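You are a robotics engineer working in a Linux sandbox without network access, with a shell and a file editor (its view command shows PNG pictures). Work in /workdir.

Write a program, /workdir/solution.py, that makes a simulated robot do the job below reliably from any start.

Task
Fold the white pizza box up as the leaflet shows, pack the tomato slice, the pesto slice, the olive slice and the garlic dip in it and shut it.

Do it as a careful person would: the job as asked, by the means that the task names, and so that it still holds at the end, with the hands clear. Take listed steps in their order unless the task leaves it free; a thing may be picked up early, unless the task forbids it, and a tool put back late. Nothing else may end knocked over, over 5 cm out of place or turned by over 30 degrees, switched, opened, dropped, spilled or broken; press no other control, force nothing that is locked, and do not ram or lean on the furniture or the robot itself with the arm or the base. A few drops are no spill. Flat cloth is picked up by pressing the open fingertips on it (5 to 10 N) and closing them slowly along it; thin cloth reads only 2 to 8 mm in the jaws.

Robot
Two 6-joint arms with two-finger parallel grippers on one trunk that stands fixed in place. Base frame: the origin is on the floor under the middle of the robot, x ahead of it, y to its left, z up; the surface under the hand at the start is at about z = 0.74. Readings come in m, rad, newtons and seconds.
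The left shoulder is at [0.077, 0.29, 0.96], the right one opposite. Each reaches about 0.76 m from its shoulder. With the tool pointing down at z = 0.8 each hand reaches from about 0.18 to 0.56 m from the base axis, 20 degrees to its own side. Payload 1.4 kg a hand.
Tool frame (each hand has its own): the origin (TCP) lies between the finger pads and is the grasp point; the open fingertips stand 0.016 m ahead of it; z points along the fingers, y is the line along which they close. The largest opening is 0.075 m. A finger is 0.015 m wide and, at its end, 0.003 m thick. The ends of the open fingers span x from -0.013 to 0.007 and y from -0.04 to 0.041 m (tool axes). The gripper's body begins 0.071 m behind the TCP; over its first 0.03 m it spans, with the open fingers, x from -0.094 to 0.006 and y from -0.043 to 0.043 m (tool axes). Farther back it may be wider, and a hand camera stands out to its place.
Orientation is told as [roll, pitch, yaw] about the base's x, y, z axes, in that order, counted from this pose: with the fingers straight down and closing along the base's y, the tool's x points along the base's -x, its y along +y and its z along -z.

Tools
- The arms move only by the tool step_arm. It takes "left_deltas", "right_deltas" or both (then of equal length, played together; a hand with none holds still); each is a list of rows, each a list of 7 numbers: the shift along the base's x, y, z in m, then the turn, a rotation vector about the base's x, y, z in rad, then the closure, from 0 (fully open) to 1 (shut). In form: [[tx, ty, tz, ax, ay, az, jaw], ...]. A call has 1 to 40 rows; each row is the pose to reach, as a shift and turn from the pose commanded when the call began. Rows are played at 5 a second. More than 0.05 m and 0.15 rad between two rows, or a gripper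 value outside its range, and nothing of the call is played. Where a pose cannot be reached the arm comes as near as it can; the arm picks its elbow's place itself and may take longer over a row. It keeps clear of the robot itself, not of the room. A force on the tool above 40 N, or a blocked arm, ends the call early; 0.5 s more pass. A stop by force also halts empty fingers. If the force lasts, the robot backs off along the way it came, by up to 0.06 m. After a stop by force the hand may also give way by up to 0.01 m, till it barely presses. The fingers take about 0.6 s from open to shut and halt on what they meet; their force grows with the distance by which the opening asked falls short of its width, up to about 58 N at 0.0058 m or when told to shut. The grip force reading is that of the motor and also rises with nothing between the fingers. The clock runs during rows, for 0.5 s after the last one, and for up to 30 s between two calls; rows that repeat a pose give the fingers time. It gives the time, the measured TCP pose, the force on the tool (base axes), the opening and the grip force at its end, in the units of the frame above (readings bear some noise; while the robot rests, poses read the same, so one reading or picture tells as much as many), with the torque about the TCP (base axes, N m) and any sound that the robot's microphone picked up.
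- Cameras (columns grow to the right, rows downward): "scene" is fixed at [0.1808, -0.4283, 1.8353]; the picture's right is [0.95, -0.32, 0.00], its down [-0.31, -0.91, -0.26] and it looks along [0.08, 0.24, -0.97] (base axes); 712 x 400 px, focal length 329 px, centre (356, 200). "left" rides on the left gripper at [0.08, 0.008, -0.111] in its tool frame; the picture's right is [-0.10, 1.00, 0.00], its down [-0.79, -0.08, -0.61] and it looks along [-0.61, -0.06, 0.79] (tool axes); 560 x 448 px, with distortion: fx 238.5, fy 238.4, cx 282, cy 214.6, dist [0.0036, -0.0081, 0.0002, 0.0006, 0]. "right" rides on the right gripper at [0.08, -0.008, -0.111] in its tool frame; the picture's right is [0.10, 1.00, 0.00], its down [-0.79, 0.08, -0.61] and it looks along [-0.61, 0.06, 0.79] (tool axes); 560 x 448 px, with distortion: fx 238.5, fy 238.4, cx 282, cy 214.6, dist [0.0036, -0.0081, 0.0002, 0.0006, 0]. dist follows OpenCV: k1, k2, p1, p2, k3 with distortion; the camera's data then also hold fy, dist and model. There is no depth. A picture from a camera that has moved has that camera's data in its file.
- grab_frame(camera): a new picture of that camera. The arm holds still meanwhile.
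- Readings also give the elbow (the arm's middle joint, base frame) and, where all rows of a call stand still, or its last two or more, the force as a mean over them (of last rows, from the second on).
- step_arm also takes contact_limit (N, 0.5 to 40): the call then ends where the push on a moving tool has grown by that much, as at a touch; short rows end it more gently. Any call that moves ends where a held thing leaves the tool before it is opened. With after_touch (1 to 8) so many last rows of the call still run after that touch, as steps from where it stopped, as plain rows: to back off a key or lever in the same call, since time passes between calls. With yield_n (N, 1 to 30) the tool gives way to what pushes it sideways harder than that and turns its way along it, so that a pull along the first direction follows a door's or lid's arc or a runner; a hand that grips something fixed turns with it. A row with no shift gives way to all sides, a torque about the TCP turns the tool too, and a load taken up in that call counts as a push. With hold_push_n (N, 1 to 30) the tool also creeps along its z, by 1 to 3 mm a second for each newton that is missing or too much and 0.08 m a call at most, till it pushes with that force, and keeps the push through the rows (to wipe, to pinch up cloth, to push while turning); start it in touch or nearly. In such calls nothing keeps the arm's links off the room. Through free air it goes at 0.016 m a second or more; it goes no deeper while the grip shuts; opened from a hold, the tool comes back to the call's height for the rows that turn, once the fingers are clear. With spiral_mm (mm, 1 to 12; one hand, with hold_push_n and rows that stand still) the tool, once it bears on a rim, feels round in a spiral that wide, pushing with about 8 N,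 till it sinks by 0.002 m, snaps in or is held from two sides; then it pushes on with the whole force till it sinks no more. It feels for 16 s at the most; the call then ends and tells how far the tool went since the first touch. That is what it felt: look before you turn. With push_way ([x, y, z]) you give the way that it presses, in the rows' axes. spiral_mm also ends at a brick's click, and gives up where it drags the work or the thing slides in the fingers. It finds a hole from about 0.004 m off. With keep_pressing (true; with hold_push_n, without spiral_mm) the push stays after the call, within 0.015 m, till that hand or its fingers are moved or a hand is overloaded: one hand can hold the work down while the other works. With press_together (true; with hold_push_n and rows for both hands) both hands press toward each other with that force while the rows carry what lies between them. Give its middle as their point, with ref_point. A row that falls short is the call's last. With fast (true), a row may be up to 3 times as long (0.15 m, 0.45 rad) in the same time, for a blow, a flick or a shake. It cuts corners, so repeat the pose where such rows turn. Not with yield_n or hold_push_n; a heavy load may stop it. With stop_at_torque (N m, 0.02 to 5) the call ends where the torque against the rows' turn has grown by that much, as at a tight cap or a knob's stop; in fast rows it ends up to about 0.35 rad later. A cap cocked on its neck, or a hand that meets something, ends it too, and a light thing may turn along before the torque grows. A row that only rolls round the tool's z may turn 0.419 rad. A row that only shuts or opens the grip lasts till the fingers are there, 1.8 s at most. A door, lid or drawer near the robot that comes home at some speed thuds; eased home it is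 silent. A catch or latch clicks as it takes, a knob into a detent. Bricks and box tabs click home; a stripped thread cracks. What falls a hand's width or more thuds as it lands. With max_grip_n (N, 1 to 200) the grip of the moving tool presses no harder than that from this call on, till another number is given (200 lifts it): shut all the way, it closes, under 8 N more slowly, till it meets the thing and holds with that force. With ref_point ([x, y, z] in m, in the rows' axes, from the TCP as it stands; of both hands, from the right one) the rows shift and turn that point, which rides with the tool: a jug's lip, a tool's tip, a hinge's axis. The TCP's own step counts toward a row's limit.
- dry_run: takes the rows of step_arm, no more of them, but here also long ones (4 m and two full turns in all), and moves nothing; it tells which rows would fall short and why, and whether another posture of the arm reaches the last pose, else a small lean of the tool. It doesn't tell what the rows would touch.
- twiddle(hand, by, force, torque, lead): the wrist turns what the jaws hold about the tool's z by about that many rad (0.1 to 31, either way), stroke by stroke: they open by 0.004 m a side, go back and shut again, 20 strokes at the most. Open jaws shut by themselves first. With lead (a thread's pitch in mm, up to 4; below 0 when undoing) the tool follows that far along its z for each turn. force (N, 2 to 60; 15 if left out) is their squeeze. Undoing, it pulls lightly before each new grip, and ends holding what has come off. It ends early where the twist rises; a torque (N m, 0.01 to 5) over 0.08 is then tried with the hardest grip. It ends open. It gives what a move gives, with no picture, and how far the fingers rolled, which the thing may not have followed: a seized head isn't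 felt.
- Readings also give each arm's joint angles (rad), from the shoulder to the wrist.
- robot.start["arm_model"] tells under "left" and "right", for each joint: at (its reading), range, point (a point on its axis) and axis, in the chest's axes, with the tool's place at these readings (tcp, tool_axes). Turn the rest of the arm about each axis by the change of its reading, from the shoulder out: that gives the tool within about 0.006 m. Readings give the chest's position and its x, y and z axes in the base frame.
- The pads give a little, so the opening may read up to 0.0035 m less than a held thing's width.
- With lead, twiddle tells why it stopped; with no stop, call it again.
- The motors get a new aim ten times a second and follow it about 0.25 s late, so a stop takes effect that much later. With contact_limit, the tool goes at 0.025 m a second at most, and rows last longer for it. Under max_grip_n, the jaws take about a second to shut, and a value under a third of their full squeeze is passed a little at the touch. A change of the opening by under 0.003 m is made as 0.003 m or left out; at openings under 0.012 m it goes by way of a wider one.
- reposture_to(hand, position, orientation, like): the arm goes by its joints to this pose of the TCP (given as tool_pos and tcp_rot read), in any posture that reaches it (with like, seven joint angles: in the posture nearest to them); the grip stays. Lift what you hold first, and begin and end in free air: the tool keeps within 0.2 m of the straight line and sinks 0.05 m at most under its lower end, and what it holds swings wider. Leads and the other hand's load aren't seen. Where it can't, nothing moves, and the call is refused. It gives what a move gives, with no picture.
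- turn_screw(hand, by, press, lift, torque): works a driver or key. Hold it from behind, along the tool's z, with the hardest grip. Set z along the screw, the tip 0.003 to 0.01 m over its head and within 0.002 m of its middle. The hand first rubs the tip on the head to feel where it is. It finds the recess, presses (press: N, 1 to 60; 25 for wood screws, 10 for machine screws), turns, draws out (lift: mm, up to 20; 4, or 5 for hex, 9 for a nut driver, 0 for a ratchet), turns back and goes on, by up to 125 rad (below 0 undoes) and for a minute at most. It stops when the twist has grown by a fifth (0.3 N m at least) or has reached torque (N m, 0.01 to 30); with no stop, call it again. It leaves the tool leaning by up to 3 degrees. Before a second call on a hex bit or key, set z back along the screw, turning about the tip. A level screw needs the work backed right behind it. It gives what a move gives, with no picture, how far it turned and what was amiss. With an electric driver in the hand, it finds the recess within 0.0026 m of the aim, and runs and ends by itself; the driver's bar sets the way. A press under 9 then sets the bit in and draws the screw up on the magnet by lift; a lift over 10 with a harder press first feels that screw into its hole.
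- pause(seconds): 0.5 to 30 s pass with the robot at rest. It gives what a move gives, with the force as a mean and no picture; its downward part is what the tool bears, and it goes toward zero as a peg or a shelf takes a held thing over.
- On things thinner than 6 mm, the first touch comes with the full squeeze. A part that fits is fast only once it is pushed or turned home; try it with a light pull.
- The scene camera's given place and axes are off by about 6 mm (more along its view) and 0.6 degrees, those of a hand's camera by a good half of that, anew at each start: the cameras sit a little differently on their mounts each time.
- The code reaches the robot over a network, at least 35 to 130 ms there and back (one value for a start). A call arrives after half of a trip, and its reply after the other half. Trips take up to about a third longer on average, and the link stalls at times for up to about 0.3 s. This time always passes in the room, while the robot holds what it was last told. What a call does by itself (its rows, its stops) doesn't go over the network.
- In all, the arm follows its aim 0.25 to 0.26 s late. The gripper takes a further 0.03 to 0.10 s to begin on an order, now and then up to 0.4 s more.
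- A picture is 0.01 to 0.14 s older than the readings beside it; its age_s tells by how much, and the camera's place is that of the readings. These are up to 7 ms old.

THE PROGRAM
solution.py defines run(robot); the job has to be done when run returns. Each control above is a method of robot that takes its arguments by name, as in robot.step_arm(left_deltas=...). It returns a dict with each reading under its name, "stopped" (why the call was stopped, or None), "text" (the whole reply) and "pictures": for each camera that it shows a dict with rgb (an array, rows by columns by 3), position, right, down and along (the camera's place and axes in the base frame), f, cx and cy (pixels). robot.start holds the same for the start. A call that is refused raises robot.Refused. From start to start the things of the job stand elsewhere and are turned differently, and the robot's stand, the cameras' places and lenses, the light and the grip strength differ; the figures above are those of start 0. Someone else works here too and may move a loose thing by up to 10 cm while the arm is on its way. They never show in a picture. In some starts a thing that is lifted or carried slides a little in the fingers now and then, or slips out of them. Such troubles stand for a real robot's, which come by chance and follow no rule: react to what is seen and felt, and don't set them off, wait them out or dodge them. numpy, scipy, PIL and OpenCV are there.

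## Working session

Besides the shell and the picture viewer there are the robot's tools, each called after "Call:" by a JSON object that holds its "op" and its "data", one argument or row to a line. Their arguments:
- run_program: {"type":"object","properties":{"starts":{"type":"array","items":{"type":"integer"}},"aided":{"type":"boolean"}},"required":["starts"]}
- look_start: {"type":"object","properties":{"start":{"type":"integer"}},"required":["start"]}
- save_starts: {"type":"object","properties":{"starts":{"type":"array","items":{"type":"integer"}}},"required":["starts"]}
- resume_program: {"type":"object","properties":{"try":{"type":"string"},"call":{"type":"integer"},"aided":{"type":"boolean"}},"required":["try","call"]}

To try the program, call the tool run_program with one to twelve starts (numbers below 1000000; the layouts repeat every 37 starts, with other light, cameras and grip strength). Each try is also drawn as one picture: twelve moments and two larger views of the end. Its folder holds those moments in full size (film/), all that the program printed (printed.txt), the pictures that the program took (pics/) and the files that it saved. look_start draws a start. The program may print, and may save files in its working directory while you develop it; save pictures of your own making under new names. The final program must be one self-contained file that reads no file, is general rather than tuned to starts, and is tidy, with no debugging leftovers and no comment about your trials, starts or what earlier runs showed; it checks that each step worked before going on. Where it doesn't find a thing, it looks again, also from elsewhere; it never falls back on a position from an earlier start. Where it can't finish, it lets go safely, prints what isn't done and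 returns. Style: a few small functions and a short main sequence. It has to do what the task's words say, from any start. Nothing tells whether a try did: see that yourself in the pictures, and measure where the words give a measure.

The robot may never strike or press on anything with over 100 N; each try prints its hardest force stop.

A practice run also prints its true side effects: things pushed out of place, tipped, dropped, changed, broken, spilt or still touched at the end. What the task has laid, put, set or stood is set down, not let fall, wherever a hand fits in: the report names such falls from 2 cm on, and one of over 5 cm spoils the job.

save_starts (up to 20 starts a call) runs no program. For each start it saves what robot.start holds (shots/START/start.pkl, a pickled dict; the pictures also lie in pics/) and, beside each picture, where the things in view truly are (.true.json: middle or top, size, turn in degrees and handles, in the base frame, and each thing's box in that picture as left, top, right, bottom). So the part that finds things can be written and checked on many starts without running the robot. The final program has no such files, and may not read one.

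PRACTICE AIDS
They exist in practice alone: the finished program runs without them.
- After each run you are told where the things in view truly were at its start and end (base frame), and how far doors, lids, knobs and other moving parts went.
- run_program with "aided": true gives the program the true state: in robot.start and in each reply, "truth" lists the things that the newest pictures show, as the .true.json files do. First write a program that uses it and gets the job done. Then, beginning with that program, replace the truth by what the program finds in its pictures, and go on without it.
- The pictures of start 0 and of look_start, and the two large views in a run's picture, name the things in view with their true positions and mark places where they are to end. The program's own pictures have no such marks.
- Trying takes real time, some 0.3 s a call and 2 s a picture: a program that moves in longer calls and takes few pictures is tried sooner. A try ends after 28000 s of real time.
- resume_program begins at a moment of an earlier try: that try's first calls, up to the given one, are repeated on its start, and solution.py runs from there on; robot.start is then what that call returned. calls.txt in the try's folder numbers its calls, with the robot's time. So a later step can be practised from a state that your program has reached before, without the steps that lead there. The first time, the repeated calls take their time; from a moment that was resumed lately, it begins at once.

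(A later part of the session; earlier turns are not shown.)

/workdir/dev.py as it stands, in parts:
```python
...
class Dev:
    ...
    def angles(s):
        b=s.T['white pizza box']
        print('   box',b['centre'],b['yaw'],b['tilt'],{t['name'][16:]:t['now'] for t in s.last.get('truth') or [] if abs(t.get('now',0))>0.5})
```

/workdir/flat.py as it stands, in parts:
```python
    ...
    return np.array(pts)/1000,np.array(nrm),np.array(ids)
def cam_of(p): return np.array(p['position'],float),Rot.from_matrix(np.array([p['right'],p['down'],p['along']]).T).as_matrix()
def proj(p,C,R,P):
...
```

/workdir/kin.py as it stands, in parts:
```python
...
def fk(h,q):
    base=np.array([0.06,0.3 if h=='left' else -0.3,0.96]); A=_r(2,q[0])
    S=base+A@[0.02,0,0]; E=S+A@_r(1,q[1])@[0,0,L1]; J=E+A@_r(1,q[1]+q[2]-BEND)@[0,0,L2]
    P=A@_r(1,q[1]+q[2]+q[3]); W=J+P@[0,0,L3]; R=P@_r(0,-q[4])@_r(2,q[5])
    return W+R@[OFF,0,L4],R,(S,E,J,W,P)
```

```bash
mkdir -p /workdir/src && cd /workdir/src && cat > a_arm.py <<'EOF'
"""Folds the pizza box, packs the three slices and the dip, and shuts the lid.

Lengths are in mm, angles in degrees unless named otherwise, forces in N.
The box frame has its origin under the middle of the floor panel, Y toward the
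front wall and X to the side that is farther from the robot.
"""
from collections import namedtuple

import cv2
import numpy as np
from scipy.ndimage import map_coordinates
from scipy.spatial.transform import Rotation

X, Y, Z = np.eye(3)
TABLE = 740.0
HANDS = ("left", "right")
DOWN = np.diag([-1.0, 1.0, -1.0])


class Failed(Exception):
    """A step cannot be finished."""


def spin(vector):
    """Rotation matrix of a rotation vector in rad."""
    return cv2.Rodrigues(np.asarray(vector, float))[0]


def turn(axis, degrees):
    return spin(np.multiply(axis, np.radians(degrees)))


def between(start, end):
    """Rotation vector in rad that takes one orientation to another."""
    return Rotation.from_matrix(end @ start.T).as_rotvec()


def sin(degrees):
    return np.sin(np.radians(degrees))


def cos(degrees):
    return np.cos(np.radians(degrees))


def unit(vector):
    return vector / (np.linalg.norm(vector, axis=-1, keepdims=True) + 1e-12)


# ---------------------------------------------------------------- the arms

SHOULDER = {"left": np.array([60.0, 300, 960]), "right": np.array([60.0, -300, 960])}
UPPER, FORE, WRIST, ELBOW_BEND = 264.0, 252.2, 74.0, 0.2403
WRIST_TO_TCP = np.array([44.0, 0, 166.3])
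JOINT_LIMIT = np.array([2.5, 2.059, 3.054, 1.536, 1.536, 2.059])
STIFFNESS = np.array([300, 300, 300, 14, 14, 10]) * 1e3      # of the joints, N mm per rad
FLEX = np.array([0, 0.5, 1.2, 9, 9, 0]) * 1e-6               # bending the motors do not read, rad per N mm
TIP, OPEN = 15.5, 75.0

# A place for the hand: tool point `at` is at `point` and pushes on what it touches with `push`.
Aim = namedtuple("Aim", "point rot gap at push", defaults=(OPEN, (0, 0, TIP), (0, 0, 0)))


def joints(hand, pos, rot):
    """Joint angles in rad for a TCP pose, and how far (rad) they keep from their limits."""
    wrist = pos - rot @ WRIST_TO_TCP - SHOULDER[hand]
    azimuth = np.arctan2(wrist[1], wrist[0])
    local = spin(-azimuth * Z) @ rot
    pitch = np.arctan2(local[0, 2], local[2, 2]) % (2 * np.pi)
    side = np.arcsin(np.clip(local[1, 2], -1, 1))
    rest = (spin(pitch * Y) @ spin(-side * X)).T @ local
    out = np.hypot(*wrist[:2]) - 20 - WRIST * np.sin(pitch)
    up = wrist[2] - WRIST * np.cos(pitch)
    span = np.hypot(out, up)
    elbow = np.arccos(np.clip((span ** 2 - UPPER ** 2 - FORE ** 2) / (2 * UPPER * FORE), -1, 1))
    lift = np.arctan2(out, up) - np.arctan2(FORE * np.sin(elbow), UPPER + FORE * np.cos(elbow))
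    q = np.array([azimuth, lift, elbow + ELBOW_BEND, pitch - lift - elbow - ELBOW_BEND, side,
                  np.arctan2(rest[1, 0], rest[0, 0])])
    return q, min((UPPER + FORE - span) / 100, *(JOINT_LIMIT - abs(q)))


def links(hand, q):
    """TCP pose, and a point on each joint's axis and its direction."""
    base = spin(q[0] * Z)
    shoulder = SHOULDER[hand] + base @ (20 * X)
    elbow = shoulder + base @ spin(q[1] * Y) @ (UPPER * Z)
    knuckle = elbow + base @ spin((q[1] + q[2] - ELBOW_BEND) * Y) @ (FORE * Z)
    pitched = base @ spin(q[1:4].sum() * Y)
    wrist = knuckle + pitched @ (WRIST * Z)
    rot = pitched @ spin(-q[4] * X) @ spin(q[5] * Z)
    points = np.array([SHOULDER[hand], shoulder, elbow, knuckle, wrist, wrist])
    axes = np.array([Z, base @ Y, base @ Y, base @ Y, -pitched @ X, rot @ Z])
    return wrist + rot @ WRIST_TO_TCP, rot, points, axes


def torques(hand, q, point=(0, 0, 0), force=(0, 0, 0)):
    """Joint torques in N mm from the arm's weight, and from a force on the tool."""
    _, rot, points, axes = links(hand, q)

    def moments(place, load):
        return np.sum(np.cross(place - points, load) * axes, axis=1)

    masses = ((2, 1.5, points[1:3].mean(0)), (3, 1.5, points[2:4].mean(0)), (4, 0.4, points[4]),
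              (5, 0.8, points[4] + rot @ (10, 0, 80)))
    weight = sum(moments(place, -9.8 * mass * Z) * (np.arange(6) < upto) for upto, mass, place in masses)
    return weight, moments(point, force)


def true_pose(hand, q, fault):
    """Where the TCP is when the motors read q; fault holds joint offsets, base tilt and a shift."""
    pos, rot, _, _ = links(hand, q + fault[:6] + FLEX * torques(hand, q)[0])
    tilt = spin(fault[6:9])
    return SHOULDER[hand] + tilt @ (pos - SHOULDER[hand]) + fault[9:12], tilt @ rot


def read_pose(reply, hand):
    return (np.multiply(reply[hand + "_tool_pos"], 1000),
            Rotation.from_euler("xyz", reply[hand + "_tcp_rot"]).as_matrix() @ DOWN)


class Arm:
    """Moves one hand to true places, allowing for its faults and for the give of its joints."""

    def __init__(self, robot, hand, fault):
        self.robot, self.hand, self.fault = robot, hand, fault
        self.reply = robot.start
        self.ordered = read_pose(robot.start, hand)
        self.ordered_gap = OPEN

    @property
    def gap(self):
        return self.reply[self.hand + "_finger_gap"] * 1000

    @property
    def force(self):
        return np.array(self.reply[self.hand + "_force"])

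    def where(self, at=(0, 0, TIP)):
        """True place of a tool point, and the tool's orientation."""
        pos, rot = true_pose(self.hand, joints(self.hand, *read_pose(self.reply, self.hand))[0], self.fault)
        return pos + rot @ at, rot

    def order_for(self, aim):
        """Joint angles to order for an aim, and their margin to the arm's limits."""
        tilt = spin(-self.fault[6:9])
        pos = aim.point - aim.rot @ aim.at - self.fault[9:12]
        q, margin = joints(self.hand, SHOULDER[self.hand] + tilt @ (pos - SHOULDER[self.hand]), tilt @ aim.rot)
        weight, load = torques(self.hand, q, aim.point, aim.push)
        q = q - self.fault[:6] - FLEX * (weight - load) + load / STIFFNESS
        return q, min(margin, *(JOINT_LIMIT - abs(q)), q[2] - ELBOW_BEND - 0.1)

    def margin(self, aims):
        return min(self.order_for(aim)[1] for aim in aims)

    def poses_to(self, start, q, speed):
        """Poses from start to the joint angles q: straight, or by the joints where the turn is large."""
        end, q0 = links(self.hand, q)[:2], joints(self.hand, *start)[0]
        shift, swing = end[0] - start[0], between(start[1], end[1])
        if abs(q - q0)[[0, 4, 5]].max() > 0.6:
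            count = int(max(abs(q - q0).sum() / 0.14, np.linalg.norm(shift) / 25)) + 1
            return [links(self.hand, q0 + (q - q0) * (i + 1) / count)[:2] for i in range(count)]
        count = int(max(np.linalg.norm(shift) * 5 / speed, np.linalg.norm(swing) / min(0.14, speed / 700))) + 1
        return [(start[0] + shift * (i + 1) / count, spin(swing * (i + 1) / count) @ start[1]) for i in range(count)]

    def move(self, aims, speed=180, wait=0.0, **options):
        """Goes through the aims at speed mm/s and rests wait seconds; False if it was stopped."""
        steps = [(self.ordered, self.ordered_gap)]
        for aim in aims:
            q, margin = self.order_for(aim)
            if margin < 0:
                raise Failed(f"the {self.hand} arm does not reach {np.round(aim.point)}")
            poses = self.poses_to(steps[-1][0], q, speed)
            steps += zip(poses, np.linspace(steps[-1][1], aim.gap, len(poses) + 1)[1:])
        steps = steps[1:] + steps[-1:] * round(wait * 5)
        return all(self.play(steps[i:i + 40], options) for i in range(0, len(steps), 40))

    def play(self, steps, options):
        start = self.ordered
        rows = [np.r_[(pos - start[0]) / 1000, between(start[1], rot), np.clip(1 - gap / OPEN, 0, 1)].tolist()
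                for (pos, rot), gap in steps]
        self.reply = self.robot.step_arm(**{self.hand + "_deltas": rows}, **options)
        self.ordered, self.ordered_gap = steps[-1]
        if self.reply["stopped"]:
            self.ordered = read_pose(self.reply, self.hand)
        return not self.reply["stopped"]
EOF
cat > b_box.py <<'EOF'


# ---------------------------------------------------------------- the blank

CARD = 3.0
# A panel hangs on its parent by a crease through `hinge`; flat, it extends from there along `out`.
Panel = namedtuple("Panel", "parent hinge out corners")


def whole(half):
    return half + [(-x, y) for x, y in half[::-1]]


def blank():
    panels = {
        "floor": Panel(None, (0, 0), (0, 1), whole([(91.5, 96.5), (91.5, -96.5)])),
        "front wall": Panel("floor", (0, 96.5), (0, 1), whole([(93, 149.5), (93, 96.5)])),
        "wall top": Panel("front wall", (0, 149.5), (0, 1), whole([(88.5, 156.5), (88.5, 149.5)])),
        "inner wall": Panel("wall top", (0, 156.5), (0, 1), whole([(85, 207), (88, 156.5)])),
        "back wall": Panel("floor", (0, -96.5), (0, -1), whole([(91.5, -96.5), (91.5, -149.5)])),
        "lid": Panel("back wall", (0, -149.5), (0, -1), whole([(87, -149.5), (87, -333)])),
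        "flap": Panel("lid", (0, -333), (0, -1), whole([(82, -333), (70, -378)])),
    }
    ear = [(94.5, 93), (94.5, 152), (131, 152), (143, 134), (143, 93)]
    wing = [(87, -155), (95, -157), (104, -163), (113, -173), (122, -185), (132, -204), (132, -309), (87, -326)]
    for name, s in (("far", 1), ("near", -1)):
        side = name + " side"
        panels[side] = Panel("floor", (91.5 * s, 0), (s, 0), [(x * s, y) for x, y in
                                                              ((91.5, 93), (145, 93), (145, -93), (91.5, -93))])
        panels[name + " wing"] = Panel("lid", (87 * s, -250), (s, 0), [(x * s, y) for x, y in wing])
        for end, e in (("front", 1), ("back", -1)):
            panels[f"{name} {end} ear"] = Panel(side, (118 * s, 93 * e), (0, e), [(x * s, y * e) for x, y in ear])
    return {name: p._replace(corners=np.float32(p.corners)) for name, p in panels.items()}


PANELS = blank()
NAMES = list(PANELS)


def cut_edges():
    """Points on the blank's cut edges: panel number, flat place, and direction out of the card."""
    found = []
    slots = [np.float32([(s - 18.3, 87.3), (s + 18.3, 87.3), (s + 18.3, 91.7), (s - 18.3, 91.7)]) for s in (-50.4, 50.4)]
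    shapes = [(i, p.corners, 1) for i, p in enumerate(PANELS.values())] + [(0, slot, -1) for slot in slots]
    for number, corners, sense in shapes:
        for a, b in zip(corners, np.roll(corners, -1, 0)):
            out = unit(b - a)[::-1] * (1, -1) * sense * np.sign(cv2.contourArea(corners, True))
            count = max(1, int(np.linalg.norm(b - a) / 6))
            for point in a + np.outer((np.arange(count) + 0.5) / count, b - a):
                joined = any(cv2.pointPolygonTest(p.corners, tuple(point + 0.5 * out), False) >= 0 for p in PANELS.values())
                tab = 2.5 * (point[1] > 206.9 and 34 < abs(point[0]) < 66)
                if sense < 0 or not joined:
                    found.append((number, *(point + tab * out), 0, *out, 0))
    found = np.array(found)
    return found[:, 0].astype(int), found[:, 1:4], found[:, 4:]


EDGE_PANEL, EDGE_POINT, EDGE_OUT = cut_edges()


def lineage(name):
    return [] if name is None else [name] + lineage(PANELS[name].parent)


CARRIES = np.array([[other in lineage(name) for other in NAMES] for name in NAMES])


def panel_frames(place, angles):
    """Origin and axes of each panel's flat coordinates, for the box at (x, y, yaw) with these crease angles."""
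    frames = {None: (np.array([place[0], place[1], TABLE + CARD / 2]), turn(Z, place[2]))}
    for (name, panel), angle in zip(PANELS.items(), angles):
        origin, axes = frames[panel.parent]
        hinge, fold = np.r_[panel.hinge, 0], turn(np.cross([*panel.out, 0], Z), angle)
        frames[name] = origin + axes @ (hinge - fold @ hinge), axes @ fold
    return np.array([frames[n][0] for n in NAMES]), np.array([frames[n][1] for n in NAMES])


def hidden(points, eye, origins, axes):
    """Which points lie behind a panel, seen from the eye."""
    covered = np.zeros(len(points), bool)
    for panel, origin, frame in zip(PANELS.values(), origins, axes):
        far, near = (points - origin) @ frame, (eye - origin) @ frame
        cross = far + (near - far) * (far[:, 2] / (far[:, 2] - near[2] + 1e-9))[:, None]
        sides = np.roll(panel.corners, -1, 0) - panel.corners
        arms = cross[:, None, :2] - panel.corners
        wind = sides[:, 0] * arms[..., 1] - sides[:, 1] * arms[..., 0]
        covered |= (far[:, 2] * near[2] < 0) & ((wind > 0).all(1) | (wind < 0).all(1))
    return covered
EOF
cd /workdir && python3 - <<'EOF'
exec(open('src/a_arm.py').read()+open('src/b_box.py').read())
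print(len(EDGE_POINT),np.bincount(EDGE_PANEL),NAMES)
im=cv2.imread('v/tex.png')
for q,o in zip(EDGE_POINT,EDGE_OUT):
    f=lambda q:(int((230-q[1])/.4),int((160-q[0])/.4)); cv2.line(im,f(q),f(q+o*3),(0,0,255),1)
cv2.imwrite('v/a.png',im)
import pickle,glob,json
print(set(json.load(open(f))[0]['centre'][2] if isinstance(json.load(open(f)),list) else 0 for f in glob.glob('shots/*/pics/000_scene.true.json')))
import kin
for h in HANDS:
    q=np.array([.3,.8,1.3,.7,.3,-.5]); p,R,_,_=links(h,q); print(p,kin.fk(h,q)[0],joints(h,p,R),torques(h,q)[0])
EOF
```

```text
383 [32 18  2 44 18  6 37 31 34 24 24 31 34 24 24] ['floor', 'front wall', 'wall top', 'inner wall', 'back wall', 'lid', 'flap', 'far side', 'far wing', 'far front ear', 'far back ear', 'near side', 'near wing', 'near front ear', 'near back ear']
{0}
[524.17582762 473.93430429 833.85193375] [0.52417583 0.4739343  0.83385193] (array([ 0.3,  0.8,  1.3,  0.7,  0.3, -0.5]), np.float64(0.7073992888089191)) [    0.         11453.94480238  5050.93911198   431.13437108
  -140.80766367     0.        ]
[ 524.17582762 -126.06569571  833.85193375] [ 0.52417583 -0.1260657   0.83385193] (array([ 0.3,  0.8,  1.3,  0.7,  0.3, -0.5]), np.float64(0.7073992888089191)) [    0.         11453.94480238  5050.93911198   431.13437108
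  -140.80766367     0.        ]
```

View /workdir/v/a.png

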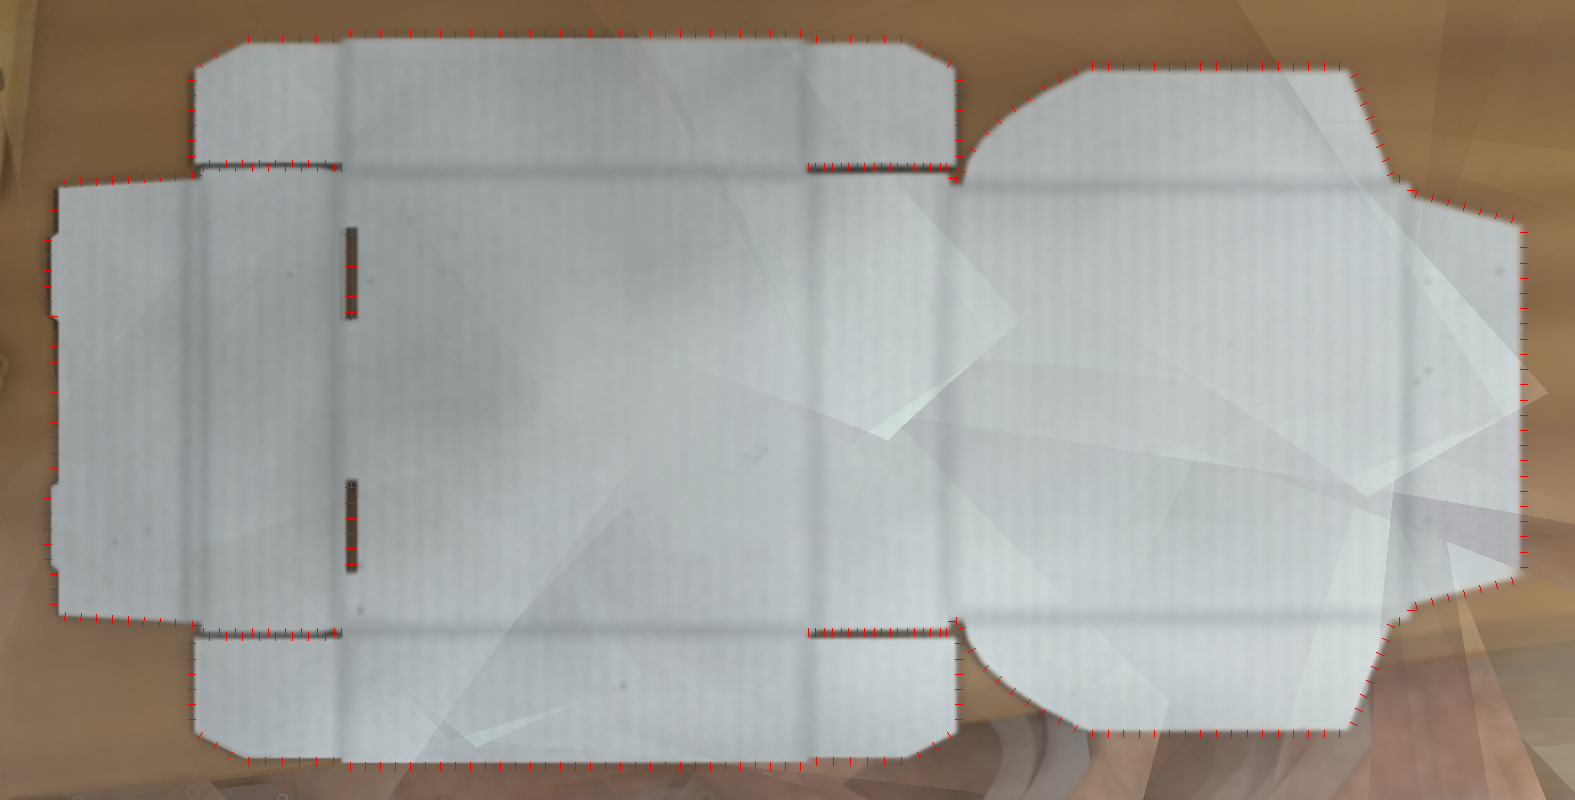

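```bash
cd /workdir/src && cat > c_see.py <<'EOF'


# ---------------------------------------------------------------- seeing

PLACE, ANGLES, SLACK = slice(0, 3), slice(3, 18), slice(18, 24)
MOUNT = {"scene": slice(24, 30), "left": slice(30, 36), "right": slice(36, 42)}
FAULT = {"left": slice(42, 54), "right": slice(54, 66)}
FINGER = np.array([(-50.2, 39.5, -41), (-8.3, 37.7, 8.2), (5, 38.9, 14.9), (5, 41.9, 15.4), (5, 46.4, -11.8),
                   (5, 64.5, -54.2)])                       # outline of an open finger, tool frame


def told_pose(picture):
    axes = np.array([picture["right"], picture["down"], picture["along"]]).T
    return np.multiply(picture["position"], 1000), Rotation.from_matrix(axes).as_matrix()


def project(picture, eye, axes, points):
    local = (points - eye) @ axes
    flat = local[..., :2] / np.maximum(local[..., 2:], 1)
    k1, k2 = picture.get("dist", (0, 0))[:2]
    r2 = np.minimum((flat ** 2).sum(-1, keepdims=True), 3)
    return flat * (1 + k1 * r2 + k2 * r2 ** 2) * picture["f"] + (picture["cx"] - 0.5, picture["cy"] - 0.5)


def peak(before, top, after):
    """Offset of a parabola's vertex from the middle of three samples."""
    return np.clip(0.5 * (before - after) / (before - 2 * top + after - 1e-6), -1, 1)


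def slopes(function, state, indices):
    base, steps = function(state), np.eye(len(state))[indices] * 1e-4
    table = np.zeros((len(base), len(state)))
    table[:, indices] = np.transpose([function(state + step) - base for step in steps]) / 1e-4
    return table


def find_edges(image, pixels, normals, reach):
    """How far along each normal white card gives way to something brown, and whether it does."""
    steps = np.arange(-reach - 3.5, reach + 3.6, 0.5)
    line = pixels[:, None] + normals[:, None] * steps[:, None]
    red, blue = (map_coordinates(image[..., c], [line[..., 1], line[..., 0]], order=1, mode="nearest") for c in (0, 2))
    warm = (red - blue) / (red + 20)
    fall = blue[:, 4:-8] - blue[:, 8:-4]
    browner = np.maximum(warm[:, 12:], warm[:, 9:-3]) - warm[:, :-12] > 0.11
    strength = np.minimum(fall / (blue[:, 2:-10] + 30), 0.3) * browner * (1 - 0.4 * abs(steps[6:-6]) / reach)
    rows, best = np.arange(len(line)), strength.argmax(1)
    found = strength[rows, best] > 0.08
    for _ in range(4):
        best = np.clip(best, 1, fall.shape[1] - 2)
        around = [fall[rows, best + k] for k in (-1, 0, 1)]
        offset = steps[6 + best] + 0.5 * peak(*around)
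        best = best + np.argmax(around, 0) - 1
    return offset, found


class Sight:
    """Keeps track of the box's place and creases, and of the faults of arms and cameras (a Kalman filter)."""

    def __init__(self, robot):
        self.robot = robot
        self.state, spread = np.zeros(66), np.zeros(66)
        spread[PLACE], spread[ANGLES], spread[MOUNT["scene"]] = (20, 20, 4), 0.2, [8] * 3 + [0.012] * 3
        self.mount = {}
        for hand in HANDS:
            spread[MOUNT[hand]] = [3.5] * 3 + [0.006] * 3
            spread[FAULT[hand]] = [0.015] * 3 + [0.03] * 3 + [0.01] * 3 + [1.5] * 3
            self.state[FAULT[hand]][7] = -0.02
        self.cover = np.diag(spread ** 2)

    def angle(self, name):
        return self.state[ANGLES][NAMES.index(name)]

    def expect(self, name, angle, spread):
        """A crease was worked on: it should now stand near this angle."""
        index = ANGLES.start + NAMES.index(name)
        self.state[index], self.cover[index], self.cover[:, index] = angle, 0, 0
        self.cover[index, index] = spread ** 2

    def loosen(self, shift, twist):
        self.cover[PLACE, PLACE] += np.diag([shift, shift, twist]) ** 2

    def camera(self, name, picture, state):
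        """True place and axes of the camera that took a picture."""
        eye, axes = told_pose(picture)
        error, slack = state[MOUNT[name]], state[SLACK]
        if name == "scene":
            return eye + error[:3], spin(error[3:]) @ axes
        offset, facing = self.mount[name]
        rot = axes @ facing.T
        pos, rot = true_pose(name, joints(name, eye - rot @ offset, rot)[0], state[FAULT[name]])
        return pos + rot @ (offset + error[:3]) + slack[:3], spin(slack[3:]) @ rot @ spin(error[3:]) @ facing

    def correct(self, state, table, misses, weights):
        """The state and covariance that agree best with the belief and with these measurements."""
        gain = np.linalg.solve(np.eye(66) + self.cover @ (table.T * weights) @ table, self.cover)
        return self.state + gain @ (table.T * weights) @ (misses + table @ (state - self.state)), (gain + gain.T) / 2

    def learn_mount(self, hand, picture):
        """Finds how the hand's camera sits, from where the open fingertips show."""
        offset, facing = self.mount[hand]
        light = picture["rgb"].max(2).astype(np.float32)

        def outlines(state):
            error = state[MOUNT[hand]]
            return np.array([project(picture, offset + error[:3], spin(error[3:]) @ facing, FINGER * (1, s, 1))
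                             for s in (1, -1)])

        misses = []
        for outline in outlines(self.state):
            x, y = np.round(outline[2]).astype(int) - (16, 8)
            shape = cv2.fillPoly(np.ones((256, 256), np.float32), [np.int32((outline - (x, y) + 0.5) * 8)], 0)
            window = light[y - 25:y + 57, x - 25:x + 57]
            match = cv2.matchTemplate(np.minimum(window, 0.5 * (np.median(window) + window.min())),
                                      cv2.resize(shape, (32, 32), interpolation=cv2.INTER_AREA), cv2.TM_CCOEFF_NORMED)
            v, u = np.add(np.unravel_index(match[1:-1, 1:-1].argmax(), (49, 49)), 1)
            if match[v, u] < 0.8:
                return
            misses += [u - 25 + peak(*match[v, u - 1:u + 2]), v - 25 + peak(*match[v - 1:v + 2, u])]
        table = slopes(lambda state: outlines(state)[:, 2].ravel(), self.state, np.r_[MOUNT[hand]])
        self.state[:], self.cover = self.correct(self.state, table, np.array(misses), np.full(4, 1.0))

    def edges(self, picture, eye, axes, state):
        """The cut edges that should show: their numbers, places, pixels, and outward normals in the picture."""
        origins, frames = panel_frames(state[PLACE], state[ANGLES])
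        frame = frames[EDGE_PANEL]
        points = origins[EDGE_PANEL] + np.einsum("nij,nj->ni", frame, EDGE_POINT)
        out, face = np.einsum("nij,nj->ni", frame, EDGE_OUT), frame[:, :, 2]
        facing = np.sum(unit(eye - points) * face, 1)
        points = points + face * np.sign(facing)[:, None] * CARD / 2
        pixels = project(picture, eye, axes, points)
        normals = unit(project(picture, eye, axes, points + np.cross(face, out)) - pixels)[:, ::-1] * (1, -1)
        normals *= np.sign(np.sum(normals * (project(picture, eye, axes, points + out) - pixels), 1))[:, None]
        shown = (((pixels > 4) & (pixels < np.subtract(picture["rgb"].shape[1::-1], 5))).all(1)
                 & ((points - eye) @ axes[:, 2] > 40) & (abs(facing) > 0.15))
        shown[shown] = ~hidden((points - out)[shown], eye, origins, frames)
        return np.flatnonzero(shown), points[shown], pixels[shown], normals[shown], origins, frames

    def settle(self, name, picture, image, state, reaches):
        """Draws the model's edges onto those in the picture."""
        def pose(guess):
            place, axes = self.camera(name, picture, guess)
            return np.r_[place, between(first, axes)]

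        first = self.camera(name, picture, state)[1]
        own = np.r_[SLACK, MOUNT[name], FAULT.get(name, slice(0, 0))]
        camera_slopes = slopes(pose, state, own)
        for reach in reaches:
            eye, axes = self.camera(name, picture, state)
            numbers, points, pixels, normals, origins, frames = self.edges(picture, eye, axes, state)
            misses, found = find_edges(image, pixels, normals, reach)
            pull = np.stack([np.sum((project(picture, eye, axes, points + 0.1 * e) - pixels) * normals, 1) * 10
                             for e in (X, Y, Z)], 1)
            table = -np.c_[pull, np.cross(points - eye, pull)] @ camera_slopes
            table[:, :2] = pull[:, :2]
            table[:, 2] = np.radians(np.cross(points - origins[0], pull)[:, 2])
            for i, panel in enumerate(PANELS.values()):
                arm = points - origins[i] - frames[i] @ [*panel.hinge, 0]
                carried = CARRIES[EDGE_PANEL[numbers], i] * (i > 0)
                table[:, ANGLES.start + i] = np.radians(np.cross(arm, pull) @ frames[i] @ np.cross([*panel.out, 0], Z)) * carried
            start = state
            for scale in np.maximum(reach / np.array([2, 3, 5, 7]), 0.6):
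                left = misses - table @ (state - start)
                state, cover = self.correct(state, table, left, found / (1 + (left / scale) ** 2) ** 1.5 / (2.5 * scale) ** 2)
        return state, cover, numbers, found & (abs(left) < 1.2)

    def fit(self, name, picture):
        """Updates the belief from one picture; gives the numbers of the edges in view and which were met."""
        image = cv2.GaussianBlur(picture["rgb"].astype(np.float32), (0, 0), 0.7)
        self.state[SLACK], self.cover[SLACK], self.cover[:, SLACK] = 0, 0, 0
        self.cover[SLACK, SLACK] = np.diag([1.2] * 3 + [0.005] * 3) ** 2
        self.state[:], self.cover, numbers, met = self.settle(name, picture, image, self.state, (30, 20, 12, 8, 5, 3, 2))
        return numbers, met
EOF
cd /workdir && cat > t2.py <<'EOF'
exec(open('src/a_arm.py').read()+open('src/b_box.py').read()+open('src/c_see.py').read())
import pickle,time
np.set_printoptions(precision=2,suppress=True,linewidth=170)
NOM={'left':(np.array([80.4,8,-111.5]),spin([-0.4963,-0.5475,1.6019])),'right':(np.array([80.4,-8,-111.5]),spin([-0.5335,-0.4841,1.4159]))}
D=[]
for s in range(20):
    r=pickle.load(open(f'shots/{s}/start.pkl','rb')); S=Sight(None); S.mount=NOM
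    for h in HANDS: S.learn_mount(h,r['pictures'][h]); D.append(S.state[MOUNT[h]][:3].copy())
D=np.array(D); ok=abs(D).sum(1)>0; print(ok.sum(),D[ok].mean(0),D[ok].std(0),D[::2][ok[::2]].mean(0),D[[6,7,32,33]])
for run in ('012_start3','012_start16'):
    c,a,start,data=pickle.load(open('runs/'+run+'/calib.pkl','rb'))
    for use in (0,1):
        S=Sight(None); S.mount=NOM; S.state[PLACE]=c[0]*1000+5,c[1]*1000-5,np.degrees(a)+1
        for h,r in data[:-1]:
            p=r['pictures'][h]; t=time.time()
            if use: 
                S2=Sight(None); S2.mount=NOM; S2.learn_mount(h,p); print(h[0],S2.state[MOUNT[h]][:3].round(1),end=' ')
                continue
            n,m=S.fit(h,p)
            print(h[0],len(n),m.sum(),S.state[SLACK][:3].round(1),end='; ')
        if not use: print('\n',time.time()-t,S.state[PLACE]-[c[0]*1000,c[1]*1000,np.degrees(a)],[(h,S.state[MOUNT[h]][:3],np.degrees(S.state[FAULT[h]][:9])) for h in HANDS])
    print()
EOF
python3 t2.py
```

```text
38 [ 1.94  0.25 -1.59] [2.81 1.66 3.34] [ 3.29 -0.2  -1.37] [[ 6.11 -1.8  -3.29]
 [ 1.08 -0.64 -3.4 ]
 [ 2.54 -0.07 -4.24]
 [ 4.72  1.48 -7.33]]
r 114 109 [ 0.  -0.  -0.1]; r 160 120 [-0.1 -0.5 -0.2]; r 333 133 [-0.1 -0.   0.3]; r 334 197 [ 0.1 -0.2 -0.3]; r 309 171 [ 0.5  0.2 -0.6]; r 112 98 [ 0.3 -0.4 -0.5]; r 90 89 [-0.1  0.5  0.6]; r 110 108 [-0.5 -0.2  0.7]; r 120 100 [-0.4 -0.1 -0.3]; r 128 83 [0.1 0.2 0.2]; r 218 128 [-0.2 -0.9 -0.7]; r 186 109 [-0.1 -0.4 -0.6]; r 246 123 [ 0.  -0.4 -0.8]; r 106 73 [-0.1  0.2  0.1]; r 168 98 [-0.6  0.1  0.2]; r 202 123 [ 0.4 -0.5 -0.3]; r 294 122 [-0.3 -0.1  0.1]; r 66 62 [-0.4 -0.4  0.5]; r 189 94 [-0.2 -0.2 -0.4]; r 241 137 [-0.3 -0.   0. ]; r 232 148 [-0.2  0.  -0.2]; r 217 122 [-0.4  0.1  0.3]; l 383 170 [-0.1  0.4 -0.2]; l 299 147 [ 0.   0.1 -0.3]; l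 166 145 [ 0.2 -0.1 -0.3]; l 312 200 [ 0.5  0.7 -0.4]; l 343 205 [0.4 0.3 0. ]; l 383 151 [ 0.5 -0.1  0.3]; l 350 177 [ 0.1  0.3 -0.3]; l 139 111 [-0.1 -0.6  0.1]; l 325 201 [-0.2 -0.1  0.3]; l 373 290 [ 0.  -0.1 -0. ]; l 335 214 [-0.3 -0.9  0.8]; l 175 153 [-0.5  0.2 -0.6]; l 228 190 [ 0.2  0.3 -0.4]; l 329 111 [-0.4 -0.7 -0.3]; l 383 196 [ 0.1 -0.3  0. ]; l 242 202 [-0.5  0.1  0.3]; l 149 106 [ 0.7  0.1 -0.5]; l 226 196 [ 0.3  0.  -0.3]; l 256 155 [ 0.2 -0.7 -0.3]; l 311 252 [ 0.  -0.5  0.6]; l 180 146 [ 0.7  0.8 -0. ]; l 359 233 [-0.3 -0.2  0.3]; 
 0.06865358352661133 [-0.31 -3.27 -0.3 ] [('left', array([ 5.18, -1.49, -1.37]), array([ 0.17,  0.2 ,  0.48, -1.63, -2.02, -1.17,  0.5 , -1.08,  0.07])), ('right', array([ 0.13,  0.16, -2.42]), array([-0.65,  0.81,  0.43, -0.55,  1.2 ,  1.56, -0.18, -1.45, -0.29]))]
r [ 1.4 -0.6 -3.6] r [ 1.1 -0.7 -3.2] r [0. 0. 0.] r [ 1.2 -0.4 -2.8] r [ 1.3 -0.6 -3.5] r [ 1.3 -0.4 -2.8] r [ 1.5 -0.6 -3.5] r [ 1.6 -0.5 -2.9] r [ 1.1 -0.7 -3.3] r [ 1.3 -0.7 -3.5] r [ 1.2 -0.6 -3.5] r [ 1.1 -0.3 -2.7] r [ 1.3 -0.6 -3.5] r [ 1.3 -0.4 -2.8] r [ 1.3 -0.7 -3.6] r [ 1.2 -0.7 -3.6] r [ 1.3 -0.6 -3.6] r [ 1.8 -0.7 -3.8] r [ 1.1 -0.7 -3.8] r [ 1.2 -0.7 -3.5] r [ 1.2 -0.6 -3.4] r [ 1.2 -0.6 -3.5] l [ 6.3 -1.5 -4.2] l [ 6.2 -1.5 -4.5] l [ 6.4 -1.5 -4.6] l [ 6.2 -1.5 -4.2] l [ 6.1 -1.6 -4. ] l [ 6.2 -1.5 -4.2] l [ 6.1 -1.6 -4.4] l [ 6.2 -1.8 -3.5] l [ 6.4 -1.4 -4.8] l [ 5.7 -2.  -3.4] l [ 6.2 -1.7 -3.9] l [ 6.3 -1.5 -3.8] l [ 6.2 -1.8 -3.3] l [ 6.1 -1.6 -4.4] l [0. 0. 0.] l [ 6.3 -1.5 -4.3] l [ 6.2 -1.6 -4.6] l [ 6.2 -1.6 -4. ] l [0. 0. 0.] l [ 6.1 -1.4 -3.9] l [ 6.1 -1.5 -3.7] l [0. 0. 0.] 
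r 137 116 [-0. -0.  0.]; r 160 114 [ 0.5 -1.   0.1]; r 328 141 [-0.3 -0.1  0.7]; r 341 180 [-0.4 -0.8  0.2]; r 310 184 [-0.3 -0.2  0.4]; r 139 106 [0.1 0.2 0.1]; r 167 116 [-0.2 -0.4  0.2]; r 95 72 [-0.3  0.6  0.1]; r 112 101 [-0.7  0.1  0.6]; r 115 97 [-0.2  0.1 -0.1]; r 130 73 [ 0.1  0.2 -0. ]; r 211 132 [ 0.1 -0.7 -0.4]; r 235 143 [0.5 0.  0.7]; r 192 112 [ 0.  -0.2  0.4]; r 244 121 [-0.1  0.  -0.3]; r 127 82 [ 0.4  0.3 -0.4]; r 167 107 [-0.6 -0.3  0.2]; r 120 105 [ 0.1  0.3 -0. ]; r 203 133 [ 0.3 -0.8 -0. ]; r 307 130 [-0.3 -0.2 -0.1]; r 89 85 [-0.7 -0.4  0.8]; r 197 96 [ 0.  -0.3 -0. ]; l 166 106 [-0.   0.  -0.1]; l 269 198 [ 0.  -0.1 -0.1]; l 360 247 [-0.3 -0.2 -0.3]; l 383 124 [ 0.1 -0.1  0.1]; l 298 149 [-0.4 -0.3  0.4]; l 162 136 [-0.1  0.3 -0.3]; l 313 184 [0.7 0.4 0.2]; l 353 182 [ 0.1 -0.2  0.1]; l 383 122 [ 0.3 -0.4  0.2]; l 352 224 [ 0.8  0.2 -0.3]; l 334 156 [-0.2  0.2  0. ]; l 141 93 [ 0.  -0.7 -0.1]; l 297 206 [-0.4  0.3  0. ]; l 313 200 [0.2 0.5 0.2]; l 178 149 [-0.  -0.2 -0.3]; l 233 187 [ 1.   0.2 -0.3]; l 331 104 [-0.5 -0.5  0.5]; l 383 186 [-0.3 -0.1  0.2]; l 239 190 [-0.3  0.1  0.2]; l 147 101 [ 0.2 -0.4 -0.2]; l 228 193 [ 0.8  0.1 -0.3]; l 265 162 [ 0.1 -1.1 -0.5]; 
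 0.05931591987609863 [ 0.22 -0.55 -0.09] [('left', array([ 0.53,  0.47, -1.95]), array([-0.04,  0.53, -0.02, -0.55, -0.5 ,  1.27,  0.34, -1.18, -0.01])), ('right', array([ 4.92,  0.54, -8.74]), array([-0.02,  0.58,  0.22, -0.66,  0.06, -2.39, -0.07, -1.06, -0.01]))]
r [ 5.1  1.7 -7.3] r [ 5.1  1.5 -6.9] r [0. 0. 0.] r [ 4.9  1.8 -6.6] r [ 5.   1.8 -6.5] r [ 5.   1.5 -7.4] r [ 3.5  0.8 -2. ] r [ 5.3  1.8 -6.6] r [ 5.   1.6 -7. ] r [ 4.9  1.6 -7. ] r [ 4.9  1.5 -7.3] r [ 5.   1.5 -7.3] r [0. 0. 0.] r [ 4.8  1.9 -6.4] r [ 4.9  1.6 -7. ] r [ 5.2  1.6 -7.3] r [ 5.   1.6 -7.2] r [ 4.9  1.5 -7.3] r [ 4.8  1.5 -7.2] r [ 5.1  1.6 -7.2] r [ 5.5  1.6 -7.6] r [ 4.9  1.9 -6.3] l [ 2.8 -0.1 -4.5] l [ 2.7 -0.  -4.5] l [ 2.6 -0.  -4.5] l [ 2.6 -0.1 -4.2] l [ 2.5 -0.1 -4.4] l [ 2.6 -0.1 -4.1] l [ 2.5 -0.1 -4.4] l [ 2.6 -0.  -4.6] l [ 2.5 -0.1 -4.4] l [ 2.5 -0.1 -4.4] l [ 2.5 -0.1 -4.4] l [ 2.6 -0.1 -4.3] l [ 2.3 -0.2 -4.3] l [0. 0. 0.] l [ 2.5 -0.1 -4.1] l [ 2.5 -0.1 -4.3] l [ 2.6 -0.1 -4.5] l [ 2.4 -0.1 -4.2] l [ 2.6 -0.1 -4.5] l [ 2.6 -0.1 -4.4] l [ 2.6 -0.  -4.6] l [0. 0. 0.] 
```

```bash
cd /workdir && python3 - <<'EOF'
import re
s=open('src/c_see.py').read()
s=s.replace("""FINGER = np.array([(-50.2, 39.5, -41), (-8.3, 37.7, 8.2), (5, 38.9, 14.9), (5, 41.9, 15.4), (5, 46.4, -11.8),
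                   (5, 64.5, -54.2)])  ""","""FINGER = np.array([(-51.7, 39.5, -39.6), (-9.8, 37.7, 9.6), (3.5, 38.9, 16.3), (3.5, 41.9, 16.8), (3.5, 46.4, -10.4),
                   (3.5, 64.5, -52.8)])""")
open('src/c_see.py','w').write(s)
EOF
cat > t3.py <<'EOF'
exec(open('src/a_arm.py').read()+open('src/b_box.py').read())
def maxlean(h,place,name,along,sx,tilt):
    P=PANELS[name]; A=turn(Z,place[2]); U=A@[*P.out,0]; T=np.cross(Z,U); O=np.array([*place[:2],743])+A@[*P.hinge,0]+T*along
    t=T*sx; R0=turn(U,tilt)@np.array([t,np.cross(-Z,t),-Z]).T
    ok=[l for l in range(-5,76,5) if joints(h,O-(R:=turn(np.cross(U,Z),l)@R0)@[0,0,15],R)[1]>0.1]
    return (ok[0],ok[-1]) if ok else None
for place in ((350,-120,0),(350,-50,0),(350,-50,-15),(350,-50,15),(380,-80,0)):
    print(place)
    for name,al in (('far side',(-60,0,60)),('near side',(-60,0,60)),('far wing',(0,)),('near wing',(0,)),('flap',(0,)),('inner wall',(0,))):
        for h in HANDS:
            res=[]
            for tilt in (0,15,30):
                b=max(((m[1],-m[0],a,sx,s*tilt) for a in al for sx in (1,-1) for s in (1,-1) if (m:=maxlean(h,place,name,a,sx,s*tilt))),default=None)
                res.append(b and f'{-b[1]}..{b[0]} al{b[2]} sx{b[3]} t{b[4]}')
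            if any(res): print('  ',name,h,res)
EOF
python3 t3.py
```

```text
(350, -120, 0)
   far side left ['15..75 al60 sx1 t0', '0..75 al60 sx1 t-15', '-5..75 al60 sx1 t-30']
   far side right ['-5..75 al60 sx-1 t0', '-5..75 al0 sx-1 t-15', '-5..75 al-60 sx-1 t-30']
   near side left ['-5..30 al-60 sx-1 t0', '-5..45 al-60 sx-1 t15', '-5..60 al-60 sx-1 t30']
   near side right ['0..55 al60 sx-1 t0', '-5..60 al60 sx-1 t-15', '-5..65 al60 sx-1 t-30']
   far wing right ['-5..60 al0 sx1 t0', '-5..65 al0 sx1 t15', '-5..75 al0 sx1 t30']
   near wing right ['-5..55 al0 sx1 t0', '-5..55 al0 sx1 t15', '-5..60 al0 sx1 t30']
   flap right ['-5..75 al0 sx-1 t0', '-5..75 al0 sx-1 t15', '-5..65 al0 sx-1 t30']
   inner wall left ['-5..25 al0 sx1 t0', '-5..40 al0 sx1 t-15', '50..55 al0 sx-1 t-30']
   inner wall right ['-5..75 al0 sx1 t0', '0..75 al0 sx1 t15', '25..75 al0 sx1 t30']
(350, -50, 0)
   far side left ['-5..75 al60 sx1 t0', '-5..75 al60 sx1 t-15', '-5..75 al-60 sx1 t-30']
   far side right ['-5..75 al0 sx-1 t0', '-5..75 al60 sx-1 t15', '0..75 al-60 sx-1 t-30']
   near side left ['-5..40 al-60 sx-1 t0', '-5..50 al-60 sx-1 t15', '60..65 al-60 sx1 t30']
   near side right ['35..50 al60 sx-1 t0', '20..60 al60 sx-1 t-15', '-5..65 al60 sx-1 t-30']
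   far wing left [None, '75..75 al0 sx-1 t-15', '70..75 al0 sx-1 t-30']
   far wing right ['-5..55 al0 sx1 t0', '-5..60 al0 sx1 t15', '-5..70 al0 sx1 t30']
   near wing right ['-5..55 al0 sx1 t0', '-5..55 al0 sx1 t15', '-5..55 al0 sx1 t30']
   flap left ['60..75 al0 sx1 t0', '60..75 al0 sx1 t15', '60..75 al0 sx-1 t30']
   flap right ['-5..75 al0 sx-1 t0', '-5..75 al0 sx-1 t15', '-5..75 al0 sx-1 t30']
   inner wall left ['-5..40 al0 sx1 t0', '60..60 al0 sx-1 t-15', '60..70 al0 sx-1 t-30']
   inner wall right ['5..75 al0 sx1 t0', '-5..75 al0 sx1 t-15', '50..75 al0 sx1 t30']
(350, -50, -15)
   far side left ['0..75 al60 sx1 t0', '0..75 al0 sx1 t-15', '0..75 al-60 sx1 t-30']
   far side right ['-5..75 al0 sx-1 t0', '-5..75 al60 sx-1 t15', '5..75 al-60 sx-1 t-30']
   near side left ['25..40 al-60 sx1 t0', '5..45 al-60 sx1 t15', '35..55 al0 sx1 t30']
   near side right ['60..60 al60 sx-1 t0', '60..70 al60 sx-1 t-15', '-5..75 al-60 sx1 t-30']
   far wing left [None, '70..75 al0 sx-1 t-15', '40..75 al0 sx1 t-30']
   far wing right ['-5..50 al0 sx-1 t0', '-5..65 al0 sx-1 t-15', '-5..75 al0 sx-1 t-30']
   near wing left [None, None, '-5..5 al0 sx-1 t30']
   near wing right ['0..70 al0 sx-1 t0', '0..75 al0 sx-1 t-15', '-5..75 al0 sx-1 t-30']
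   flap left ['60..75 al0 sx1 t0', '45..75 al0 sx1 t15', '35..75 al0 sx1 t30']
   flap right ['-5..75 al0 sx-1 t0', '-5..75 al0 sx-1 t15', '-5..75 al0 sx-1 t30']
   inner wall left ['-5..45 al0 sx1 t0', '-5..60 al0 sx1 t-15', '-5..75 al0 sx1 t-30']
   inner wall right ['5..75 al0 sx1 t0', '15..75 al0 sx1 t15', '35..75 al0 sx1 t30']
(350, -50, 15)
   far side left ['-5..75 al60 sx1 t0', '-5..75 al60 sx1 t-15', '-5..75 al0 sx1 t-30']
   far side right ['0..75 al60 sx-1 t0', '-5..75 al-60 sx-1 t-15', '-5..75 al-60 sx1 t-30']
   near side left ['-5..50 al-60 sx-1 t0', '-5..65 al-60 sx-1 t15', '-5..75 al60 sx-1 t30']
   near side right ['-5..45 al60 sx-1 t0', '-5..50 al60 sx-1 t-15', '-5..55 al60 sx-1 t-30']
   far wing left [None, None, '75..75 al0 sx-1 t-30']
   far wing right ['-5..65 al0 sx1 t0', '-5..70 al0 sx1 t15', '-5..75 al0 sx1 t30']
   near wing right ['-5..45 al0 sx1 t0', '-5..50 al0 sx1 t15', '-5..50 al0 sx1 t30']
   flap right ['-5..75 al0 sx-1 t0', '-5..75 al0 sx-1 t15', '-5..70 al0 sx-1 t30']
   inner wall left ['25..40 al0 sx-1 t0', '0..50 al0 sx-1 t-15', '-5..55 al0 sx-1 t-30']
   inner wall right ['-5..75 al0 sx1 t0', '-5..75 al0 sx1 t-15', '-5..65 al0 sx1 t-30']
(380, -80, 0)
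   far side left ['10..75 al60 sx1 t0', '0..75 al60 sx1 t-15', '-5..75 al0 sx1 t-30']
   far side right ['-5..75 al0 sx-1 t0', '-5..75 al60 sx-1 t15', '0..75 al-60 sx-1 t-30']
   near side left ['-5..30 al-60 sx-1 t0', '-5..40 al-60 sx-1 t15', '-5..55 al-60 sx-1 t30']
   near side right ['15..50 al60 sx-1 t0', '-5..55 al60 sx-1 t-15', '-5..60 al60 sx-1 t-30']
   far wing left [None, None, '70..70 al0 sx-1 t-30']
   far wing right ['-5..60 al0 sx1 t0', '-5..65 al0 sx1 t15', '-5..75 al0 sx1 t30']
   near wing right ['-5..50 al0 sx1 t0', '-5..50 al0 sx1 t15', '-5..50 al0 sx1 t30']
   flap right ['-5..75 al0 sx-1 t0', '-5..75 al0 sx-1 t15', '-5..75 al0 sx-1 t30']
   inner wall left ['-5..30 al0 sx1 t0', '-5..45 al0 sx1 t-15', '65..65 al0 sx-1 t-30']
   inner wall right ['0..75 al0 sx1 t0', '-5..75 al0 sx1 t-15', '-5..65 al0 sx1 t-30']
```

```bash
cd /workdir/src && python3 - <<'EOF'
s=open('a_arm.py').read()
s=s.replace('''        """Joint angles to order for an aim, and their margin to the arm's limits."""''','''        """Joint angles to order for an aim, their margin to the arm's limits, and the angles that will be read."""''')
s=s.replace('''        q = q - self.fault[:6] - FLEX * (weight - load) + load / STIFFNESS
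        return q, min(margin, *(JOINT_LIMIT - abs(q)), q[2] - ELBOW_BEND - 0.1)
''','''        read = q - self.fault[:6] - FLEX * (weight - load)
        order = read + load / STIFFNESS
        return order, min(margin, *(JOINT_LIMIT - abs(order)), order[2] - ELBOW_BEND - 0.1), read

    def miss(self, aim):
        """How far the tool point lies from its aim."""
        (pos, rot), (due, due_rot, _, _) = read_pose(self.reply, self.hand), links(self.hand, self.order_for(aim)[2])
        return pos - due + (rot - due_rot) @ aim.at
''')
s=s.replace("q, margin = self.order_for(aim)","q, margin, _ = self.order_for(aim)")
open('a_arm.py','w').write(s)
EOF
cat > d_find.py <<'EOF'


def top_view(picture, eye, axes, corner, size, cell, height=TABLE):
    """The picture laid onto a level plane (rows along x, columns along y), and where it has something to show."""
    grid = np.stack([*np.mgrid[:size[0], :size[1]] * cell + np.reshape(corner, (2, 1, 1)), np.full(size, height)], -1)
    pixels = project(picture, eye, axes, grid).astype(np.float32)
    inside = ((pixels > 0) & (pixels < np.subtract(picture["rgb"].shape[1::-1], 1))).all(-1)
    view = cv2.remap(picture["rgb"], pixels, None, cv2.INTER_LINEAR).astype(np.float32)
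    return view, inside & ((grid - eye) @ axes[:, 2] > 40)


def stencil(shapes, yaw, half, cell):
    """Flat shapes turned by yaw, drawn about the middle of a square top view."""
    mask = np.zeros((2 * half + 1, 2 * half + 1), np.uint8)
    for corners in shapes:
        cells = (corners @ turn(Z, yaw)[:2, :2].T / cell + half)[:, ::-1]
        cv2.fillPoly(mask, [np.int32(np.round(cells * 16))], 1, shift=4)
    return mask.astype(np.float32)


def find_blank(picture, eye, axes):
    """How well the flat blank is matched in a picture (up to 2), and its place."""
    corner, cell = np.array([0, -900]), 6
    view, inside = top_view(picture, eye, axes, corner, (160, 260), cell)
    warm = (view[..., 0] - view[..., 2]) / (view[..., 0] + 20)
    card = inside & (warm < 0.22) & (view[..., 2] > 0.55 * np.percentile(view[..., 2][inside], 97))
    look = np.float32(card) - (inside & (warm > 0.28))
    best = (-1, None)
    for yaw in range(-60, 61, 3):
        shape = cv2.dilate(stencil([p.corners for p in PANELS.values()], yaw, 72, cell), None)
        rim = cv2.dilate(shape, None, iterations=4) - shape
        shape = cv2.erode(shape, None)
        score = cv2.filter2D(look, -1, shape / shape.sum() - rim / rim.sum(), borderType=cv2.BORDER_CONSTANT)
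        spot = np.unravel_index(score.argmax(), score.shape)
        best = max(best, (score[spot], (*(corner + np.multiply(spot, cell)), yaw)), key=lambda found: found[0])
    return best
EOF
cd /workdir && cat > t4.py <<'EOF'
exec(''.join(open('src/'+f+'.py').read() for f in ('a_arm','b_box','c_see','d_find')))
import pickle,time,json
np.set_printoptions(precision=1,suppress=True,linewidth=170)
for s in range(20):
    r=pickle.load(open(f'shots/{s}/start.pkl','rb')); p=r['pictures']['scene']; T=json.load(open(f'shots/{s}/pics/000_scene.true.json'))
    T=T['things'] if isinstance(T,dict) and 'things' in T else T
    if s==0: print(str(T)[:300])
    b=[t for t in T if t['name']=='white pizza box'][0]; tr=np.array([b['centre'][0]*1000,b['centre'][1]*1000,b['yaw']%360-180])
    t=time.time(); sc,pl=find_blank(p,*told_pose(p)); S=Sight(None); S.state[PLACE]=pl; n,m=S.fit('scene',p)
    print(s,round(sc,2),pl-tr,S.state[PLACE]-tr,m.sum(),b['centre'][2],round(time.time()-t,2))
EOF
python3 t4.py
```

```text
[{'name': 'white pizza box', 'centre': [0.356, -0.254, 0.741], 'size': [0.183, 0.193, 0.003], 'yaw': 155.0, 'tilt': 0, 'foot_top_z': [0.74, 0.743], 'box': [360, 189, 419, 250]}, {'name': 'tomato slice', 'centre': [0.229, 0.033, 0.749], 'size': [0.05, 0.115, 0.018], 'yaw': -2.0, 'tilt': 0, 'foot_top_
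0 1.46 [10.  2.  1.] [ 7.4 -0.4 -0.1] 237 0.741 0.26
1 1.53 [-9. -2. -1.] [-4.  -3.4  0.2] 234 0.741 0.23
2 1.42 [-16.   4.  -1.] [-8.2  2.8  0.1] 252 0.741 0.22
3 1.4 [1. 5. 1.] [0.4 2.9 0.5] 231 0.741 0.2
4 1.84 [15. -7. -1.] [ 7.4 -6.7 -0.7] 275 0.741 0.23
5 1.54 [13. -6. -1.] [ 4.9 -1.5 -0.5] 262 0.741 0.22
6 1.54 [ 8. 20. -2.] [ 6.2 16.3 -0.3] 262 0.741 0.22
7 1.46 [ 4. 24.  3.] [ 8.4 19.5  1.1] 254 0.741 0.22
8 1.91 [-3.  4.  0.] [ 1. -1. -0.] 282 0.741 0.22
9 1.67 [  5. -10.   0.] [ 4.6 -8.5  0.9] 259 0.741 0.22
10 1.97 [ 7.  5. -1.] [ 1.8 -4.8  0.1] 288 0.741 0.23
11 1.72 [-3. -7.  1.] [-4.6 -6.3  0.2] 280 0.741 0.21
12 1.57 [  7. -15.   1.] [ -5.  -14.8   0.3] 227 0.741 0.21
13 1.56 [12. 11.  0.] [ 9.6  4.6 -0.2] 253 0.741 0.21
14 1.66 [-2.  7. -1.] [ 2.6 -2.  -0.5] 257 0.741 0.21
15 1.57 [-9.  4.  0.] [-1.7 -0.4 -0.4] 247 0.741 0.21
16 1.61 [13.  0. -1.] [11.1  3.3 -0.7] 264 0.741 0.19
17 1.68 [ 3. -3. -1.] [-2.2 -0.8  0. ] 244 0.741 0.21
18 1.66 [ 7.  5. -1.] [ 5.1  3.7 -0.4] 267 0.741 0.21
19 1.47 [9. 2. 0.] [ 2.  -5.8 -0.7] 243 0.741 0.2
```

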